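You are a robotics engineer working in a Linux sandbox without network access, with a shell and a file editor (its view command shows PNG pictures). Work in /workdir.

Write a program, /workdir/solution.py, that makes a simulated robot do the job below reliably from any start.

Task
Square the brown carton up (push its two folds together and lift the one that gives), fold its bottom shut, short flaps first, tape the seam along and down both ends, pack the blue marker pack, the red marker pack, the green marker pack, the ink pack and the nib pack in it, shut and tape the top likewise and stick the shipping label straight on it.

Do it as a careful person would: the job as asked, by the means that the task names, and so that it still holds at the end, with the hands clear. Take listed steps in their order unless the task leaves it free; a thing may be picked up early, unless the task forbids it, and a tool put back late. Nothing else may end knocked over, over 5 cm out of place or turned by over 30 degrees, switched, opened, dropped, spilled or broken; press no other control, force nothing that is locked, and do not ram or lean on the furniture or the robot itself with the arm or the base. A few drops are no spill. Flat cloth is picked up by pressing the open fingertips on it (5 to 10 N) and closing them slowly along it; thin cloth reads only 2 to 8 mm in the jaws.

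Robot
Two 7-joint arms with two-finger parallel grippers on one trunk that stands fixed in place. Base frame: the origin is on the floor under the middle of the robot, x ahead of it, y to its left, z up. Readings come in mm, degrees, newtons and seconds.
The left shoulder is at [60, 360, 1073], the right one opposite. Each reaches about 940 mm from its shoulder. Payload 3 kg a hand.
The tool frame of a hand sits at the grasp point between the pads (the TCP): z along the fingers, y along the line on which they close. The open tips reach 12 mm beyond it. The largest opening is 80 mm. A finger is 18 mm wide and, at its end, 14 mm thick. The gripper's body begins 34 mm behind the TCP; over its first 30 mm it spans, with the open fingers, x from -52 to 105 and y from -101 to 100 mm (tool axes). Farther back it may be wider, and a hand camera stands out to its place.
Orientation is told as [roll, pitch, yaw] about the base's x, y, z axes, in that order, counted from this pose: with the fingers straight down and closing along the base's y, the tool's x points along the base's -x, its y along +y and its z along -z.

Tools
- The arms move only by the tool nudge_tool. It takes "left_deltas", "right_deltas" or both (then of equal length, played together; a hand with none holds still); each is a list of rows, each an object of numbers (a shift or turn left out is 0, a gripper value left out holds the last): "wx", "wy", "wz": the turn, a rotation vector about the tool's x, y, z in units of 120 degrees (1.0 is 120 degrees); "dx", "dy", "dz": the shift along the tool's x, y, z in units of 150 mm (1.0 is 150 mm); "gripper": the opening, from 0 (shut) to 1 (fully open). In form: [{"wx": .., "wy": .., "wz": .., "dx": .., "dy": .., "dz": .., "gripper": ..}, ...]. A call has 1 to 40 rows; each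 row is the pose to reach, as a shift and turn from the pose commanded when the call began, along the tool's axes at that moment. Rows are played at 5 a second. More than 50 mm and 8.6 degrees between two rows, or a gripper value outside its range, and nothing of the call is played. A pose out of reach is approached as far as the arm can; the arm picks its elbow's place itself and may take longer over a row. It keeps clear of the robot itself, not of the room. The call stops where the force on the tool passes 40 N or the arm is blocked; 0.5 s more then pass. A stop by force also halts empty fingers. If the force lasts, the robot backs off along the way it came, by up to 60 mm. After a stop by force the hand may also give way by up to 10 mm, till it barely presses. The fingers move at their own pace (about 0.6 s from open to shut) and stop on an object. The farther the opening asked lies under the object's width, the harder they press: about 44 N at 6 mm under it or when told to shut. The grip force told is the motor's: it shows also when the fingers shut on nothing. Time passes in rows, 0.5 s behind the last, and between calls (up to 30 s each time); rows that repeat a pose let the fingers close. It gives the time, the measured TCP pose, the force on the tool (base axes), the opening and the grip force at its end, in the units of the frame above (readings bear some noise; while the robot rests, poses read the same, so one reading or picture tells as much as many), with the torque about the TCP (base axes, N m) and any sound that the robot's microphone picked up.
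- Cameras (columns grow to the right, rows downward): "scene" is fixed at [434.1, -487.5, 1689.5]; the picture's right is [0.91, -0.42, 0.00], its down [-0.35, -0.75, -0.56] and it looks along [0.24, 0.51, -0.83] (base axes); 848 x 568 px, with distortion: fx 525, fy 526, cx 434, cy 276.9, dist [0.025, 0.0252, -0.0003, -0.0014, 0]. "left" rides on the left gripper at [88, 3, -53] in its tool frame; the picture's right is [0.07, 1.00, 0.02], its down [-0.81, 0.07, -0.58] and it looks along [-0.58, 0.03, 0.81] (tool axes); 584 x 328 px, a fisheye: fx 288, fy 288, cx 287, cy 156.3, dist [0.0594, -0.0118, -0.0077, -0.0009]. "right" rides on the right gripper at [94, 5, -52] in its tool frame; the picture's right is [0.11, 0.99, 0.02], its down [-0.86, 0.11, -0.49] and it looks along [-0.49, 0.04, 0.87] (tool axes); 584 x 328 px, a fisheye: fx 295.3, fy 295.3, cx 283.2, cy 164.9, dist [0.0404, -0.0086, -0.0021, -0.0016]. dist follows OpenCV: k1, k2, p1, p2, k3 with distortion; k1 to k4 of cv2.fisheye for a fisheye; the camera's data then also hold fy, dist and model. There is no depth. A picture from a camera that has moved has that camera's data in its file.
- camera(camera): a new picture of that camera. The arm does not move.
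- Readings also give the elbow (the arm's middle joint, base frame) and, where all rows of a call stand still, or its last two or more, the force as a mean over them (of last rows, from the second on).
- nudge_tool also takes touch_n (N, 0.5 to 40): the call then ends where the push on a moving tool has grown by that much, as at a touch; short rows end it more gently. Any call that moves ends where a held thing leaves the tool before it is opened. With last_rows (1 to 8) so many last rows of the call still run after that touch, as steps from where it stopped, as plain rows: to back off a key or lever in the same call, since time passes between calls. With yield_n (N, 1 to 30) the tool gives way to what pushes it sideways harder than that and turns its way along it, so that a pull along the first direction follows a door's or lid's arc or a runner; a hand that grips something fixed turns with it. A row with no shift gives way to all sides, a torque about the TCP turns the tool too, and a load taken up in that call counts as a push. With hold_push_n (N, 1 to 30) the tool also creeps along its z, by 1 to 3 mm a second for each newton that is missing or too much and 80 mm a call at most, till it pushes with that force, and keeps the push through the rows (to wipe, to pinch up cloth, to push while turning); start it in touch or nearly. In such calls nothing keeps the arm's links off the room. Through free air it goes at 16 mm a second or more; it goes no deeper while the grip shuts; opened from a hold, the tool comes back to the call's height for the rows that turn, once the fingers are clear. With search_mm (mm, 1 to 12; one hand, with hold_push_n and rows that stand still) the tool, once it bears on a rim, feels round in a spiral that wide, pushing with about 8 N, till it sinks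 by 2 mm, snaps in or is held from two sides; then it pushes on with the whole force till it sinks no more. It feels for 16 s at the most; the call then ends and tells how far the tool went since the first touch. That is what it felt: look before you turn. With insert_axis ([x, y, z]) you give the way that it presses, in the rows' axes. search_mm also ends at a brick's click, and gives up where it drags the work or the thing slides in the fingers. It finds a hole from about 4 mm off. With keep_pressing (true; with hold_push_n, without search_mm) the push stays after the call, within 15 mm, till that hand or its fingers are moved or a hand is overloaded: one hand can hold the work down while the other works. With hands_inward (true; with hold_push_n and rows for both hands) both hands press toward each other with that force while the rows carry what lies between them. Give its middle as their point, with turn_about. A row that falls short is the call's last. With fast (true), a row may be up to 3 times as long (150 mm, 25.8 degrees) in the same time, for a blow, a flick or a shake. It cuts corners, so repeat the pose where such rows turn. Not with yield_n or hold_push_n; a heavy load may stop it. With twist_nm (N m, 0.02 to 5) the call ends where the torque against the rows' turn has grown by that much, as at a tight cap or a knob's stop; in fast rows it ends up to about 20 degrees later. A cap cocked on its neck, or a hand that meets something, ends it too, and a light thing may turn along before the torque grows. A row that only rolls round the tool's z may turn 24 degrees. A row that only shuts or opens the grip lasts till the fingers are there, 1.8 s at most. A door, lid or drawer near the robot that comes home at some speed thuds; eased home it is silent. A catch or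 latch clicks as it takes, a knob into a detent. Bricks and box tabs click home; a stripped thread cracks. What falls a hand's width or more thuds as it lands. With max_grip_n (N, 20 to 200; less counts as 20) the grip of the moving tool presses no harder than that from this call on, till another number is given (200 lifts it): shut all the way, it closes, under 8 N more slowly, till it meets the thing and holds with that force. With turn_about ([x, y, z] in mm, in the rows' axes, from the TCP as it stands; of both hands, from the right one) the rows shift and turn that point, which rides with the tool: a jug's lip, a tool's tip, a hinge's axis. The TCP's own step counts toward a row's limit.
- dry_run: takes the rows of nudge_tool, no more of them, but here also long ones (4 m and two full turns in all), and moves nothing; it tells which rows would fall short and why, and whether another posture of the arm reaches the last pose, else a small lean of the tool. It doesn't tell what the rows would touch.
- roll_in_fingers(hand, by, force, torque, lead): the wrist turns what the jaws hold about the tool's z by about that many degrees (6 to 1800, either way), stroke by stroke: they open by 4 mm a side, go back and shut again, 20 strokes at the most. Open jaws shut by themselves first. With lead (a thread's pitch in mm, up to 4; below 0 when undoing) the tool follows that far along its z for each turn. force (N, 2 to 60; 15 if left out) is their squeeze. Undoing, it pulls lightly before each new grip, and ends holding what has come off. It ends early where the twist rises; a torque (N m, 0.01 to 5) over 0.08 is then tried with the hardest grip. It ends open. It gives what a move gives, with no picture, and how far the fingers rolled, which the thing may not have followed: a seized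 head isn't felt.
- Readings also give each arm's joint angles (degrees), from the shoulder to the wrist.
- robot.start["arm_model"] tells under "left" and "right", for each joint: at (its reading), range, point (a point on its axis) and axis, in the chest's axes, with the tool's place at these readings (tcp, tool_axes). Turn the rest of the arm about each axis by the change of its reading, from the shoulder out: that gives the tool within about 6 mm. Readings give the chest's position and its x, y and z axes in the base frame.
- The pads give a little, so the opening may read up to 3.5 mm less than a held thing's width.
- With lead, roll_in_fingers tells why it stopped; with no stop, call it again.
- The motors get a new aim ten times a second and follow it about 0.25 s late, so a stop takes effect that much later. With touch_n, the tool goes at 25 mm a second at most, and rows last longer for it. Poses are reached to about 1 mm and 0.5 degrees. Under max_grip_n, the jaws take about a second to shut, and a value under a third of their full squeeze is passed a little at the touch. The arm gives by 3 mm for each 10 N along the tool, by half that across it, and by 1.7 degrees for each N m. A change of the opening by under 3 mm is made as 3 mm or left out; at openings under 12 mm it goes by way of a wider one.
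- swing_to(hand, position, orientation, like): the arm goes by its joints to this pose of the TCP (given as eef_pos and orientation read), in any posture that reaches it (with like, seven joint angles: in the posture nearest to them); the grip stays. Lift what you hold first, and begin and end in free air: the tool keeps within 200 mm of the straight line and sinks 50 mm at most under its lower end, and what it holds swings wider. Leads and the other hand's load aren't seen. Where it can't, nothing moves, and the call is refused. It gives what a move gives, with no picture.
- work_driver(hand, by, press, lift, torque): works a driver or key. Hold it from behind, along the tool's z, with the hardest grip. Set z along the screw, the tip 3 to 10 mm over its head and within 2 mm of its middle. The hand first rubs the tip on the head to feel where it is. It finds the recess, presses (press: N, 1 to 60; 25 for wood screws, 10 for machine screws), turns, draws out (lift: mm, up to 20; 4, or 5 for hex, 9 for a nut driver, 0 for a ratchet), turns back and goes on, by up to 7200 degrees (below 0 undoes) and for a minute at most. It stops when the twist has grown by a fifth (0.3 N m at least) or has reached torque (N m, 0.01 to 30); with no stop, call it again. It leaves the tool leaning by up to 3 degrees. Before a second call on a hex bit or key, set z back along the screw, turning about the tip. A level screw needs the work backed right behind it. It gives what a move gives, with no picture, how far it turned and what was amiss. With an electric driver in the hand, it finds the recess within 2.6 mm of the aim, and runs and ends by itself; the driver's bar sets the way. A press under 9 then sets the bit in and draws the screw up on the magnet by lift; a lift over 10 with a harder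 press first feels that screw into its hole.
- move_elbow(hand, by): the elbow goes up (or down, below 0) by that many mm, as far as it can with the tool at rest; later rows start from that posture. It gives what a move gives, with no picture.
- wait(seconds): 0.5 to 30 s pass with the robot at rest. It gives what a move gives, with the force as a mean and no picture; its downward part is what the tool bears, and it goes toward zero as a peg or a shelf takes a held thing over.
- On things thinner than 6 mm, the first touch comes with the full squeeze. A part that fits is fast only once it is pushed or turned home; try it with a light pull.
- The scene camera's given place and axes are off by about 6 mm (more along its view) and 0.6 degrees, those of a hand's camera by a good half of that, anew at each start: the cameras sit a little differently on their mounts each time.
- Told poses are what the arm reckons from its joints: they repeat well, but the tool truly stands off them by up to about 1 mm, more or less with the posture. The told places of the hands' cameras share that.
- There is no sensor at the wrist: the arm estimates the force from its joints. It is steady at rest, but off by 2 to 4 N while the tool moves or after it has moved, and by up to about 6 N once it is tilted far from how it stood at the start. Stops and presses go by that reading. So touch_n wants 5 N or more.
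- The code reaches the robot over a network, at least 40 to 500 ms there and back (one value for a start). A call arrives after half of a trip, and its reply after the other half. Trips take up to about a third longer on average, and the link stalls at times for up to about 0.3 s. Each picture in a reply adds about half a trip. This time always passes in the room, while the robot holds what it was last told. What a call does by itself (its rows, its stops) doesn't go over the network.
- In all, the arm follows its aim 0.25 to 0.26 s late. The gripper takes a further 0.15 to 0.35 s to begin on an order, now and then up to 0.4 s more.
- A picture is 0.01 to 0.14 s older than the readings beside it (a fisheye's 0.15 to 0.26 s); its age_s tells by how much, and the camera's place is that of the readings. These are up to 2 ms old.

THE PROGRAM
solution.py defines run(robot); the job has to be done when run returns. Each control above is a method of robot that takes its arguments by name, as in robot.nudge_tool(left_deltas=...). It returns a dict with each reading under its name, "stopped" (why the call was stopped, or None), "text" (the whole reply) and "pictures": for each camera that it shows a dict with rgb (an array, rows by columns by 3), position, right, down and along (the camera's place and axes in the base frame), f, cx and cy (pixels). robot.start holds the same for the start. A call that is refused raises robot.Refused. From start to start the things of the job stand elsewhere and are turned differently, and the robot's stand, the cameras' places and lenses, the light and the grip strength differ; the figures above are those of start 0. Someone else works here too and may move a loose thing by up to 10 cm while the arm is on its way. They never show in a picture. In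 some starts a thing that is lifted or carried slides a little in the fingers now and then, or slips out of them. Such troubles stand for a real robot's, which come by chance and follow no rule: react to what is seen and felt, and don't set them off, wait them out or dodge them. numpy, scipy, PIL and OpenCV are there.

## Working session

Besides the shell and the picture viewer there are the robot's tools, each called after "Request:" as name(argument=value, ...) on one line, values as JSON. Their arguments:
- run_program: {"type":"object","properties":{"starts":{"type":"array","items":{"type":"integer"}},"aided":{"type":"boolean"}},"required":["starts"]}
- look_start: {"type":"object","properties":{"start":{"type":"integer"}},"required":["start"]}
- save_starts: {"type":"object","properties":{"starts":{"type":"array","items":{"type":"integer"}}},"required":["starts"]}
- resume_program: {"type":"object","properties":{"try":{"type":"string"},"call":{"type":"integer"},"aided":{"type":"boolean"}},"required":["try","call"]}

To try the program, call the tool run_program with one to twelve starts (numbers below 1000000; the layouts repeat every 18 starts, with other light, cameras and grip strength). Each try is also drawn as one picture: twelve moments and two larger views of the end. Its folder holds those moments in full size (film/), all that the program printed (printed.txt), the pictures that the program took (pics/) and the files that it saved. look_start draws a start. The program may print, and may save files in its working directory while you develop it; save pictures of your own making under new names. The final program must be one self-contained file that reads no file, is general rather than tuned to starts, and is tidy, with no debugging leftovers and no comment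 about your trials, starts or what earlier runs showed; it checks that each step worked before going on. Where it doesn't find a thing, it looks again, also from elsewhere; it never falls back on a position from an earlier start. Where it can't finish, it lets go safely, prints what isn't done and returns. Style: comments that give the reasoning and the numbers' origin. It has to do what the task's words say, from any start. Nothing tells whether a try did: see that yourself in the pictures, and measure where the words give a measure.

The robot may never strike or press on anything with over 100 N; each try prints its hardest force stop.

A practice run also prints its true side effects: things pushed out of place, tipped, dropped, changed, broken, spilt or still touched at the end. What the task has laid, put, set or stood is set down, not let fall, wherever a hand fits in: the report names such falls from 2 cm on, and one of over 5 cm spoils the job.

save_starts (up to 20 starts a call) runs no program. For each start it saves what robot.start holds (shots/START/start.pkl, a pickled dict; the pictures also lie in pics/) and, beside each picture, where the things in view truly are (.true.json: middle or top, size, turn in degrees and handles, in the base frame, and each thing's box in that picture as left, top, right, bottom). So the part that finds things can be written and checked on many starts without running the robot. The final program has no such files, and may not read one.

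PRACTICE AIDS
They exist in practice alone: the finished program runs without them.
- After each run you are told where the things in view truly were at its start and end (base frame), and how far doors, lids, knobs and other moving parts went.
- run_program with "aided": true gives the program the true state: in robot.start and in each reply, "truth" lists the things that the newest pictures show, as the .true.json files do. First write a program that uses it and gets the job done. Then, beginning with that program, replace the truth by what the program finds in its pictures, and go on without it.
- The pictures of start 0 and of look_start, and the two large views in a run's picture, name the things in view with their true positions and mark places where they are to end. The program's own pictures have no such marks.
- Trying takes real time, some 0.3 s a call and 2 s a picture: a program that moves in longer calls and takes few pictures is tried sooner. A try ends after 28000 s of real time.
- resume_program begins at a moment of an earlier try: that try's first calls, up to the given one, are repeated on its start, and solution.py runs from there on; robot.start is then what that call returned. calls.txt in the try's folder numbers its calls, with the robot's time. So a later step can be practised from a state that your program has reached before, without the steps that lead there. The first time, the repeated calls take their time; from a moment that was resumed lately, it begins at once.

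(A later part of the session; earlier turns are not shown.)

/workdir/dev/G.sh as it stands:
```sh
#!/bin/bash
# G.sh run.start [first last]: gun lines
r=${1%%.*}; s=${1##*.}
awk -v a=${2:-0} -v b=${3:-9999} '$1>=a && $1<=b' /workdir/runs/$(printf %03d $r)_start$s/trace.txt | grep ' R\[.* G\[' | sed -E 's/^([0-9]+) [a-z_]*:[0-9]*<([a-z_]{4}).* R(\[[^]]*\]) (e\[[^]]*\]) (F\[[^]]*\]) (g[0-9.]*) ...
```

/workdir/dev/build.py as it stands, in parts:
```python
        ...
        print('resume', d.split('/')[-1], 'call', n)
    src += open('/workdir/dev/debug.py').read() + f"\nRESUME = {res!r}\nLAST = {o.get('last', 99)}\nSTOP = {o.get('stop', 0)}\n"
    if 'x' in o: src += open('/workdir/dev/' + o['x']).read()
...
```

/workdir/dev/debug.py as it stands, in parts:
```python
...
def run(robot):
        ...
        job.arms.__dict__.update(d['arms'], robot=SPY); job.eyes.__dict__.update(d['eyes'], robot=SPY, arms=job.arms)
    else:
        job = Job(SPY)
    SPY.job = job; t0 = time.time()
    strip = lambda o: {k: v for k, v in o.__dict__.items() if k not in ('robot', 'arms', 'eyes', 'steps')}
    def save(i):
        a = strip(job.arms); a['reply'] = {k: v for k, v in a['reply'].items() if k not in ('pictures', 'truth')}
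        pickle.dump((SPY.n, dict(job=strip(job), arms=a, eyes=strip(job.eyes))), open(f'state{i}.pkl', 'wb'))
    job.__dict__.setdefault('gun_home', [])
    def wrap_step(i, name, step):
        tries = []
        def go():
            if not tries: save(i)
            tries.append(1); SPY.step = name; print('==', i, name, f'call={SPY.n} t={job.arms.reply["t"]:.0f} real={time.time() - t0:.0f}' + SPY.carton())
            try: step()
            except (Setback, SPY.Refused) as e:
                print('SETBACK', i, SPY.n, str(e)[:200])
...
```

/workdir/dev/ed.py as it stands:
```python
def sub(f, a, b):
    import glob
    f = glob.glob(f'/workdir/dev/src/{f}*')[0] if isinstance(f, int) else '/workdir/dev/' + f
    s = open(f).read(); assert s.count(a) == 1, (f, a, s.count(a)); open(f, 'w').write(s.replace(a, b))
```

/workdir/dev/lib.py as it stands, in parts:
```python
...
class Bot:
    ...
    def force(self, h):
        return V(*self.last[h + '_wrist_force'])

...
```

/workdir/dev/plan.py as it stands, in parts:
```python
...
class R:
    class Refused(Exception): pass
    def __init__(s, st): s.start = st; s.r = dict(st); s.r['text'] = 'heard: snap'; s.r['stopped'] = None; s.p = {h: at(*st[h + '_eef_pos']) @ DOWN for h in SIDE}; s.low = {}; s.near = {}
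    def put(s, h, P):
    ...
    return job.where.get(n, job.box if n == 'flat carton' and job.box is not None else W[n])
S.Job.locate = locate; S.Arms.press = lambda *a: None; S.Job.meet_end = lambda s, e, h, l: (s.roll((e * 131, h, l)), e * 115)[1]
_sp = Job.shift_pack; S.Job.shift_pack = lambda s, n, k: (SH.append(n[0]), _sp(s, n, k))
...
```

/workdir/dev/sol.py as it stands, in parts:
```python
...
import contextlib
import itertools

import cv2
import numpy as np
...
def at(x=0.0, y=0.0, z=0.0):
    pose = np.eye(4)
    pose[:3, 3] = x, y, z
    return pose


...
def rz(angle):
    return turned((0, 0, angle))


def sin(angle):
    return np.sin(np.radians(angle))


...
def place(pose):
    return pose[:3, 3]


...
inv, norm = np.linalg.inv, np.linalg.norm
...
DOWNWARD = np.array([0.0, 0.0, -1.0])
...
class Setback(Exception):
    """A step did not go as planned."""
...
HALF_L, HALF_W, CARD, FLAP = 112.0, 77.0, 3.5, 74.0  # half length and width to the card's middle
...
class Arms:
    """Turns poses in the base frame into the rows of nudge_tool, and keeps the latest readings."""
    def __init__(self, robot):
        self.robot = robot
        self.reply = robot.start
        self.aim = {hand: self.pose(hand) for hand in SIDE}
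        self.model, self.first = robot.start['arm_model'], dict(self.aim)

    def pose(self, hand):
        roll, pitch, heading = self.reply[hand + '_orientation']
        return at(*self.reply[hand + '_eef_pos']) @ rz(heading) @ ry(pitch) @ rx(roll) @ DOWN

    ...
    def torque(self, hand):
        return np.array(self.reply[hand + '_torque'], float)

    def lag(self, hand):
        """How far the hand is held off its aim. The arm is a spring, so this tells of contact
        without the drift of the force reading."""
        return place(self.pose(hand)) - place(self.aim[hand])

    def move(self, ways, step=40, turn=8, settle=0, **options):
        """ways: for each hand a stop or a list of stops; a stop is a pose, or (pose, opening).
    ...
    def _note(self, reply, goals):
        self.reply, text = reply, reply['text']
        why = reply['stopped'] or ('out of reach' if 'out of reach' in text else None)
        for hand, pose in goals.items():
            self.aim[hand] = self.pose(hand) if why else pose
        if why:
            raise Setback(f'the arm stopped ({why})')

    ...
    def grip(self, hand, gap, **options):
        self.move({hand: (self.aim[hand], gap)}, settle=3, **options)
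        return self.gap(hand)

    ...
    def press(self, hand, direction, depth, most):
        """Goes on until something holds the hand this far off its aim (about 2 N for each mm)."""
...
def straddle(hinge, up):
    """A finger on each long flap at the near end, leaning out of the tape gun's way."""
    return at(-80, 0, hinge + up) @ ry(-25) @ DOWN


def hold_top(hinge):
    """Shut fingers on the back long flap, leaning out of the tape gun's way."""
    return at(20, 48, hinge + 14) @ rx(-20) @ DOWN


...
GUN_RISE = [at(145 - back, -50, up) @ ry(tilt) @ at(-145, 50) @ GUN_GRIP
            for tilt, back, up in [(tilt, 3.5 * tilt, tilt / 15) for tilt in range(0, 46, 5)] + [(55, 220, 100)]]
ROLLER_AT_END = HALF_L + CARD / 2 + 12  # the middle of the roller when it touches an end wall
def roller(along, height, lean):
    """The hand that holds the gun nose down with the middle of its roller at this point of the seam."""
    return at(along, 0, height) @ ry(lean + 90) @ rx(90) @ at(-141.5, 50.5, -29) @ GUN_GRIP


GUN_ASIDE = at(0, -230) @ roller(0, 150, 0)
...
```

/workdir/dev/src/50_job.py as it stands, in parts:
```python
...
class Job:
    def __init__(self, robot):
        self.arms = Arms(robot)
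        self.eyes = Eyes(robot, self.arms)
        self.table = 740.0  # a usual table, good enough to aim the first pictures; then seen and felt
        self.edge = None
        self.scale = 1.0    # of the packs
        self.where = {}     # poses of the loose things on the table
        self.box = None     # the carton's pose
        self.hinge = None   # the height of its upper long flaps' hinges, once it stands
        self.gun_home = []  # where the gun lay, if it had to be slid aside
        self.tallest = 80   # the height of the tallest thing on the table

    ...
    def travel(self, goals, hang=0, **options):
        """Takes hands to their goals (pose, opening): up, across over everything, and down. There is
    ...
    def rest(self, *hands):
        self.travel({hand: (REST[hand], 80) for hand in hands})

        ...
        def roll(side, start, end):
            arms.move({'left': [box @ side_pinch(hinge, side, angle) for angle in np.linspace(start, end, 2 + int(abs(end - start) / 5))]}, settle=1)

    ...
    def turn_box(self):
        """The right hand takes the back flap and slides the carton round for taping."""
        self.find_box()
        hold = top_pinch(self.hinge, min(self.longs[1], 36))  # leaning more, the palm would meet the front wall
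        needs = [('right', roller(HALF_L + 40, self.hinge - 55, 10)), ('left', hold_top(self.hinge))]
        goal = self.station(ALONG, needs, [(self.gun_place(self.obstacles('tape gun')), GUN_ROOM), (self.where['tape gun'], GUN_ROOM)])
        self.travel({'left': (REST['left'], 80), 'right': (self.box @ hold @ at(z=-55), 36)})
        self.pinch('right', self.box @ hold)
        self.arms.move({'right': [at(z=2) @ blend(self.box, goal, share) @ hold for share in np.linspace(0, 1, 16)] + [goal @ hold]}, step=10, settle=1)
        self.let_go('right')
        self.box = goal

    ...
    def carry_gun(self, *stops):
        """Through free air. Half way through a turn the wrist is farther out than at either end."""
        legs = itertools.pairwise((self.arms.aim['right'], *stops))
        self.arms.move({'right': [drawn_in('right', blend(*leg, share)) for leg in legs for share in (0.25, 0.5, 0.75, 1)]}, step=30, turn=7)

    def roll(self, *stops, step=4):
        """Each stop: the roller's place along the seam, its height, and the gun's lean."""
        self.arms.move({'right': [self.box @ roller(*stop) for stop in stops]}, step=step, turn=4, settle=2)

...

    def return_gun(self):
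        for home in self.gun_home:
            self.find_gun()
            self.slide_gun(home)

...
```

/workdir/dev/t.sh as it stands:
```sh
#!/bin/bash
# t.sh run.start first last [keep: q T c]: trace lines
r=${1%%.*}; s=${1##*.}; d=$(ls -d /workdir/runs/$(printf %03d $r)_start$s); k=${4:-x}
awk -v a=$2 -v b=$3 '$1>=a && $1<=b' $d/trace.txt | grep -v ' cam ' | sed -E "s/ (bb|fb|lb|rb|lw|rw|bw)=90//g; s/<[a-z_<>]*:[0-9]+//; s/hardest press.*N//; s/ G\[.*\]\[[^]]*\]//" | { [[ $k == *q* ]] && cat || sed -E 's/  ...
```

Request:
resume_program(try="079_start115", call=134, aided=true)

```text
start 115: the program ran to its end; ended at 392 s after 40 calls; force stops 0; side effects: order carton back bottom is still touched; order carton front bottom is still touched; order gun is still touched; picture: runs/081_start115/film.png
truly, at the start (base frame, mm): brown carton middle [632.0, 143.0, 746.0], turned -90.0 degrees; marker pack middle [700.0, 346.0, 754.0], turned -96.0 degrees; brown carton inside top [588.0, 143.0, 823.0], turned -90.0 degrees; marker pack middle [783.0, 331.0, 754.0], turned 99.0 degrees; marker pack middle [598.0, 386.0, 754.0], turned 112.0 degrees; ink pack middle [895.0, 289.0, 763.0], turned -88.0 degrees; nib pack middle [840.0, 429.0, 763.0], turned -94.0 degrees; shipping label middle [726.0, -420.0, 819.0], turned -119.0 degrees; brown carton back bottom flap middle [544.0, -7.0, 755.0], turned to 0.0 degrees (shut 90.0, open 0.0); brown carton left bottom flap middle [547.0, 178.0, 752.0], turned to 0.0 degrees (shut 90.0, open 0.0); brown carton back wall middle [633.0, -7.0, 755.0], turned to 178.0 degrees (shut 90.0, open 0.0); brown carton front bottom flap middle [544.0, 143.0, 746.0], turned to 0.0 degrees (shut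 90.0, open 0.0); brown carton left wall middle [632.0, 178.0, 752.0], turned to 2.0 degrees (shut 90.0, open 0.0)
truly, at the end (base frame, mm): brown carton middle [617.0, -25.0, 871.0], turned -15.0 degrees; marker pack middle [700.0, 346.0, 754.0], turned -96.0 degrees; brown carton inside top [638.0, 49.0, 915.0], turned -15.0 degrees; marker pack middle [783.0, 331.0, 754.0], turned 99.0 degrees; marker pack middle [598.0, 386.0, 754.0], turned 112.0 degrees; ink pack middle [895.0, 289.0, 763.0], turned -88.0 degrees; nib pack middle [840.0, 429.0, 763.0], turned -94.0 degrees; shipping label middle [726.0, -420.0, 819.0], turned -119.0 degrees; brown carton left bottom flap middle [567.0, 69.0, 917.0], turned to 90.0 degrees (shut 90.0, open 0.0); brown carton left wall middle [530.0, 79.0, 871.0], turned to 89.9 degrees (shut 90.0, open 0.0); red tape gun middle [806.0, 4.0, 1056.0], turned -37.0 degrees; brown carton front bottom flap middle [627.0, 12.0, 921.0], turned to 90.3 degrees (shut 90.0, open 0.0); brown carton back bottom flap middle [648.0, 87.0, 921.0], turned to 90.3 degrees (shut 90.0, open 0.0); brown carton back wall middle [658.0, 123.0, 871.0], turned to 90.1 degrees (shut 90.0, open 0.0); brown carton right bottom flap middle [709.0, 30.0, 917.0], turned to 90.0 degrees (shut 90.0, open 0.0); brown carton left top flap middle [530.0, 79.0, 786.0], turned to 0.0 degrees (shut 90.0, open 0.0)
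truly, parts that move: brown carton back bottom flap turns from 90 (shut) to 0 (open) degrees: 0 at the start, 0 to 90.3 on the way, 90.3 at the end; brown carton left bottom flap turns from 90 (shut) to 0 (open) degrees: 0 at the start, 0 to 90 on the way, 90 at the end; brown carton back wall turns from 90 (shut) to 0 (open) degrees: 178 at the start, 90.1 to 178 on the way, 90.1 at the end; brown carton front bottom flap turns from 90 (shut) to 0 (open) degrees: 0 at the start, 0 to 90.3 on the way, 90.3 at the end; brown carton left wall turns from 90 (shut) to 0 (open) degrees: 2 at the start, 2 to 89.9 on the way, 89.9 at the end; brown carton right bottom flap turns from 90 (shut) to 0 (open) degrees: 85.9 at the start, 85.9 to 90 on the way, 90 at the end; brown carton right wall turns from 90 (shut) to 0 (open) degrees: 89.3 at the start, 89.3 to 89.5 on the way, 89.5 at the end; brown carton back top flap turns from 90 (shut) to 0 (open) degrees: 1.5 at the start, 1.5 to 1.5 on the way, 1.5 at the end
```

```bash
cd /workdir && dev/G.sh 81.115 157 | cut -c1-100; tail -5 runs/081_start115/log.txt | cut -c1-130
```

```text
157 tape e[-0.3,-0.4,-0.7] g22.0 0.3 G[6,1,-1][6,1,-4]
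158 tape e[0.5,-0.1,-0.3] g22.0 0.3 G[5,0,-2][6,0,-3]
159 tape e[1.2,-0.8,-0.1] g22.0 -0.1 G[5,1,-2][6,1,-3]
160 tape e[1.3,-0.8,-0.4] g22.6 -0.3 G[4,2,-1][6,-2,-3]
161 tape e[1.2,-0.8,0.1] g23.5 -0.3 G[5,5,-1][7,-3,-3]  rip
162 tape e[-0.5,-0.6,-0.3] g22.0 0.3 G[7,0,0][8,0,-4]
163 tape e[0.1,0.0,-0.5] g22.0 0.1 G[7,1,0][7,1,-4]
164 tape e[0.4,-0.5,-0.3] g22.0 -0.1 G[7,1,-1][8,1,-3]
165 tape e[1.0,-0.6,0.2] g22.0 -0.3 G[8,1,0][8,0,-3]
166 tape e[1.8,-1.0,-0.2] g22.6 -0.5 G[7,2,-1][8,-1,-3]
167 tape e[1.1,-1.3,-0.1] g23.8 -0.6 G[7,6,-1][9,-3,-4]  rip
168 tape e[-0.5,0.4,0.1] g22.0 0.3 G[10,1,-1][10,1,-4]
169 tape e[-0.5,0.1,-0.1] g22.0 0.4 G[10,1,-1][10,0,-3]
170 tape e[0.3,0.6,-0.4] g22.0 0.4 G[10,1,-1][10,0,-3]
171 tape e[0.1,-0.2,-0.5] g22.0 -0.0 G[10,1,0][11,0,-3]
172 tape e[0.7,-0.8,0.6] g22.3 -0.4 G[9,2,0][11,0,-3]
173 tape e[0.8,-0.3,0.5] g23.2 -0.3 G[9,4,-1][12,-3,-4]  rip
174 tape e[-0.2,0.4,-0.5] g22.0 0.4 G[11,1,0][12,1,-3]
4 12  -0.2/0.5 2.3/1.4 3.5/1.5 3.2/1.4RIP
-4 12  1.0/0.5 2.6/1.1 3.7/2.0 3.8/1.4RIP
0 -5  0.0/0.1 2.8/0.1 4.7/0.9 4.4/0.8RIP
  heard r|r|r|
FAILED 174 SystemError() 
```

```bash
cd /workdir/dev && python3 - <<'EOF'
from ed import sub
import re
s=open('src/50_job.py').read()
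a=s.index("    def roll(self, *stops, step=4):"); b=s.index("    def return_gun(self):")
s=s[:a]+'''    def roll(self, *stops, step=4, twist=0):
        """Each stop: the roller's place along the seam, its height, and the gun's lean."""
        self.arms.move({'right': [self.box @ roller(*stop) @ at(self.gun_slip) @ rz(twist) for stop in stops]}, step=step, turn=4, settle=2)

    def tape_end(self, end, depths, lean):
        """Rolls over an end wall with about 4 N. Tape comes off with a rip every 20 mm; where none is
        heard, the wrist turns on. That prises weak jaws open a little, and then they pass on more force."""
        arms, twist, heights = self.arms, 0, self.hinge - np.array(depths)
        self.roll((end * (ROLLER_AT_END + 5), heights[0], lean), step=12)
        lever, free, rips = place(roller(0, 0, lean))[2] / 1000, arms.torque('right'), arms.heard.count('rip')
        for due, height in enumerate(heights, rips + 1):
            stop = end * (ROLLER_AT_END - 42 * lever), height, lean
            self.roll(stop, twist=twist)
            while arms.heard.count('rip') < due and abs(twist) < 15 and abs((arms.torque('right') - free) @ self.box[:3, 1]) < 6 * lever:
                twist += end
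                self.roll(stop, twist=twist)
        return twist

    def tape(self):
        """Up the far end, along the seam and down the near end. The roller would catch on the carton's
        edges, so it rounds them in the air."""
        arms, box, hinge = self.arms, self.box, self.hinge
        wall, top = ROLLER_AT_END, hinge + CARD / 2 + 12
        self.carry_gun(box @ GUN_ASIDE, box @ at(0, -170) @ roller(wall + 16, 130, 0))
        self.roll((wall + 16, 130, 0), step=30)
        # The left hand shuts the long flaps and holds the carton until the tape does.
        tips = box @ at(0, FLAP * (sin(self.longs[0]) - sin(self.longs[1])) / 2)
        self.travel({'left': (tips @ straddle(hinge, 95), 80)})
        arms.move({'left': tips @ straddle(hinge, 62)}, step=12)
        arms.move({'left': [(box @ straddle(hinge, up), gap) for up, gap in ((58, 50), (43, 34), (28, 30), (13, 30))]}, step=5, settle=2)
        if arms.lag('left')[2] > 12:
            raise Setback('the long flaps did not shut')
        arms.press('left', DOWNWARD, 6, 12)
        self.tape_end(1, (42, 23, 5), -8)
        self.roll((wall, hinge - 2, -8), (wall + 2, top + 4, -8), (wall - 10, top + 14, -4), (100, top + 14, 0))
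        arms.press('right', DOWNWARD, 3.7, 25)
        self.gun_slip = place(arms.pose('right') - box @ roller(100, top, 0))[2]
        self.roll((20, top - 3.7, -5))
        arms.move({'left': [(box @ straddle(hinge, 80), 80), (box @ at(-60, 140) @ straddle(hinge, 100), 0),
                            box @ at(-80, 240, 100) @ hold_top(hinge)]}, step=20)
        self.roll((-102, top - 3.7, -15))
        self.roll((-106, top + 5, -15), (-wall, top + 5, -40), (-wall - 5, top - 3, -75), step=12)
        arms.move({'left': [box @ at(0, 100, 80) @ hold_top(hinge), box @ at(z=5) @ hold_top(hinge)]})
        arms.press('left', DOWNWARD, 8, 25)
        snaps = arms.heard.count('snap')
        twist = self.tape_end(-1, (10, 29, 47), -75)
        for lean in (-52, -47, -44, -41, -38, -35):  # this brings the blade to the wall
            self.roll((5 - wall, hinge - 41, lean), twist=twist)
            if cut := arms.heard.count('snap') > snaps:
                break
        self.roll((-40 - wall, hinge - 41, lean), step=8)
        self.roll((-30 - wall, hinge - 10, -15), step=15)
        if not cut:
            raise Setback('the tape was not cut')

    def put_gun(self):
        """From wherever the taping ended: up off the carton, aside, and down as it was taken up."""
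        now, way = self.arms.aim['right'], [self.where['tape gun'] @ pose @ at(self.gun_slip) for pose in GUN_RISE[::-1]]
        along = place(inv(self.box) @ now)[0]
        clear = at(*self.box[:3, 0] * np.clip(along, -15, 15)) @ now
        self.carry_gun(clear)
        self.rest('left')
        clear = at(z=max(0, self.table + self.hinge + 240 - place(now)[2])) @ clear
        self.carry_gun(clear, at(*-200 * self.box[:3, 1]) @ clear, self.box @ GUN_ASIDE, way[0])
        self.arms.move({'right': way}, step=15, settle=2)
        self.arms.grip('right', 56)
        self.arms.move({'right': at(z=100) @ way[-1]})
        self.gun_slip = 0.0

'''+s[b:]
open('src/50_job.py','w').write(s)
sub(50, "        self.tallest = 80 ", "        self.gun_slip = 0.0  # how far it has slid down in the fingers\n        self.tallest = 80 ")
sub(50, "needs = [('right', roller(HALF_L + 40, self.hinge - 55, 10)), ", "needs = [('right', roller(HALF_L + 40, self.hinge - 55, 0)), ")
sub(20, "        self.model, self.first =", "        self.heard = []\n        self.model, self.first =")
sub(20, "        why = reply['stopped'] or", "        self.heard += re.findall(r'\\b(rip|snap)\\b', text)\n        why = reply['stopped'] or")
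sub(10, "import itertools\n", "import itertools\nimport re\n")
sub('debug.py', "job.__dict__.setdefault('gun_home', [])", "job.__dict__.setdefault('gun_home', []); job.__dict__.setdefault('gun_slip', 0.0); job.arms.__dict__.setdefault('heard', [])")
sub('smoke.py', "'heard: snap'", "'heard: rip, snap'"); sub('plan.py', "'heard: snap'", "'heard: rip, snap'")
sub('smoke.py', "S.Arms.press = lambda *a: None", "S.Arms.press = lambda s, h, d, k, m: s.move({h: at(z=-10) @ s.aim[h]})")
sub('plan.py', "S.Arms.press = lambda *a: None", "S.Arms.press = lambda s, h, d, k, m: s.move({h: at(z=-10 * (m == 25)) @ s.aim[h]})")
EOF
python3 build.py && python3 smoke.py; ./t.sh 79.121 282 287 q; ./t.sh 79.108 88 93 q; grep -E "REFUSED|unlike" ../runs/079_start1{08,21}/log.txt | cut -c14-150 | head; grep -E "nib|SETBACK" ../runs/079_start111/log.txt | tail -16 | cut -c1-120; ./t.sh 79.111 413 450 | grep -vE "look|rest"
```

```text
== end call=592 t=0 real=12
283 travel:758 L[779,262,255] swing e[-0.3,-0.2,0.5] F[0,0,0] t2.8 q[21,41,-11,72,-15,73,-72]
284 travel:762 L[779,262,122] e[-0.4,0.3,-0.3] F[0,1,0] g79.6 q[20,50,-10,76,-16,61,-67]
286 pick:1272 L[779,291,53] e[-0.3,-0.1,0.2] F[1,0,-1] g56.4 q[17,56,-10,76,-17,54,-67]
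287 pick:1273 L[778,304,20] e[5.8,-9.3,24.5] F[2,-1,0] g56.4 q[17,57,-10,76,-17,52,-67]!! stopped in row 7 (left hand): the arm was blocked (forearm on something outside); the commanded pose is now the measured one the l
88 travel:758 R[546,-149,364] swing e[-0.2,-0.3,-0.4] F[0,0,0] t0.9 q[20,-8,2,123,5,59,-40]
89 travel:762 L[564,219,402] e[0.2,-0.2,-0.2] F[0,2,-2] g79.9 q[15,-9,-1,120,5,65,-48] R[546,-149,364] e[-0.2,-0.3,-0.4] F[0,0,0] g79.9 q[20,-8,2,123,5,59,-40]
92 travel:758 L[450,400,338] swing e[0.4,-1.0,-0.1] F[1,3,-1] t2.9 q[0,-28,-5,145,-3,63,-49]
93 travel:761 R[566,-61,317] e[-1.8,-6.1,3.8] F[-2,-2,-1] g79.9 q[26,-2,7,143,-164,54,78]!!  right hand out of reach, approached as far as the arm can: row 24 (row 24: joint 5 at its end (1 is at the shoulder); short by 
tart108/log.txt:  REFUSED 93 swing_to ['travel:758', 'stand:960', 'stand_up:955'] it found no way there; nothing moved
tart108/log.txt:  REFUSED 109 swing_to ['travel:758', 'stand:960', 'stand_up:955'] it found no way there; nothing moved
tart108/log.txt:  REFUSED 125 swing_to ['travel:758', 'stand:960', 'stand_up:955'] it found no way there; nothing moved
== 14 packing the nib pack call=399 t=792 real=696 c=[576,41,784],95,90 bt=-52 ft=-52 lw=90 rb=90 rw=90
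  nib pack: [722,553,121] m0.89 find_packs err [-1.1,1.0,1.1,-0.5]
  nib pack: [723,554,122] m0.88 confirm err [-0.4,1.5,1.1,0.6]
SETBACK 14 418 the fingers missed the nib pack
packing the nib pack: the fingers missed the nib pack
== 14 packing the nib pack call=427 t=835 real=719 c=[576,41,784],95,90 ft=-52 rw=90
  nib pack: [690,631,121] m0.89 find_packs err [-0.4,-0.0,1.1,-0.5]
  nib pack: [689,632,122] m0.88 confirm err [-0.6,0.9,1.1,0.1]
SETBACK 14 449 the arm stopped (stopped (left hand): the held thing left the tool; the commanded pose is now the measure
packing the nib pack: the arm stopped (stopped (left hand): the held thing left the tool; the commanded pose is now the 
== 14 packing the nib pack call=457 t=879 real=745 c=[576,41,784],95,90 ft=-52 rw=90
  nib pack: [1047,407,146] m0.97 find_packs err [305.7,16.5,1.1,38.9]
  nib pack: [1013,394,85] m0.98 confirm err [272.1,4.2,1.1,-22.5]
SETBACK 14 473 the nib pack has been moved
packing the nib pack: the nib pack has been moved
not done: packing the nib pack, folding the short top flaps, folding the long top flaps, turning the top seam to the rob
413 travel:758 L[713,569,252] swing e[-0.1,0.3,-0.2] F[-3,0,0] t2.0
414 travel:762 L[713,569,149] e[-0.4,0.3,0.2] F[-2,-1,1] g80.1
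416 pick:1272 L[713,569,74] e[-0.3,0.6,0.1] F[-2,-1,-1] g53.0
417 pick:1273 L[713,569,39] e[-0.4,0.6,-0.4] F[-3,1,2] g53.0
418 pick:1274 L[713,569,39] e[0.0,-0.1,-0.1] F[-2,0,2] g0.0
419 let_go:774 L[713,569,39] e[0.0,-0.1,-0.1] F[-2,0,2] g8.1
420 let_go:775 L[713,569,89] e[0.3,0.0,-0.2] F[-2,2,1] g8.1
421 travel:752 L[713,569,252] e[-0.6,-0.1,-0.7] F[-2,-1,0] g8.1
422 travel:758 L[450,400,347] swing e[-0.3,-0.1,-0.1] F[-1,0,3] t2.5
423 travel:762 L[450,400,347] e[-0.1,-0.1,0.0] F[-1,-1,2] g80.1
424 let_go:774 R[450,-400,347] e[0.0,0.1,0.0] F[1,1,0] g79.8
425 let_go:775 R[450,-400,397] e[-0.4,-0.2,-0.4] F[1,1,0] g79.8
426 travel:758 R[450,-400,347] swing e[0.2,0.2,-0.2] F[0,1,0] t1.0
427 travel:762 R[450,-400,347] e[0.1,0.1,0.2] F[0,1,0] g79.8
428 travel:758 L[550,262,415] swing e[0.3,-0.2,0.0] F[-2,0,1] t1.7
429 travel:758 R[543,-173,404] swing e[0.7,1.3,0.3] F[1,0,0] t1.4
430 travel:762 L[550,262,415] e[-0.2,0.5,0.0] F[-2,0,1] g80.1 R[543,-173,404] e[-0.4,-0.2,0.3] F[2,0,0] g79.8
433 travel:758 R[450,-400,347] swing e[-0.2,0.1,0.6] F[0,1,0] t2.0
434 travel:762 R[450,-400,347] e[-0.4,0.3,-0.2] F[0,1,0] g79.8
435 travel:758 L[676,617,263] swing e[-0.3,1.0,0.1] F[-1,1,1] t2.2
436 travel:762 L[676,617,263] e[-0.1,0.3,-0.4] F[-1,2,1] g80.1
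438 travel:758 L[608,586,263] swing e[-0.3,0.4,0.0] F[-2,0,1] t2.7
439 travel:762 L[608,586,263] e[-0.1,0.3,0.0] F[-2,0,1] g80.1
441 travel:758 L[680,647,252] swing e[0.3,-0.3,0.5] F[-1,1,0] t2.2
442 travel:762 L[680,647,149] e[-0.4,-0.2,-0.1] F[-1,0,2] g80.1
444 pick:1272 L[680,647,74] e[-0.6,0.3,-0.2] F[-1,0,1] g55.1
445 pick:1273 L[680,647,39] e[-0.3,0.3,0.3] F[-2,-1,1] g55.1
446 pick:1274 L[680,647,39] e[-0.3,0.3,0.4] F[-2,-1,1] g39.0
447 pick:1276 L[680,647,99] e[-0.6,0.5,0.1] F[-1,1,0] g39.0
448 travel:752 L[680,647,292] e[-0.3,0.3,0.5] F[-2,2,1] g39.0
449 travel:758 L[628,38,292] swing e[104.1,369.7,3.6] F[-2,-5,3] t1.7!! stopped (left hand): the held thing left the tool; the commanded pose is now the measured one heard: thud|stopped (left hand): the held thing left t
450 let_go:774 L[732,407,296] e[-1.8,13.7,-2.9] F[-2,0,0] g36.4
```

```bash
cd /workdir; wc -l dev/src/*.py; ls runs | tail -15
```

```text
  101 dev/src/10_geometry.py
   52 dev/src/15_models.py
  158 dev/src/20_arms.py
  226 dev/src/30_vision.py
  144 dev/src/40_poses.py
  707 dev/src/50_job.py
 1388 total
076_start103
076_start105
076_start93
077_start103
077_start105
077_start93
078_start105
079_start108
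079_start109
079_start111
079_start113
079_start115
079_start121
080_start115
081_start115
```

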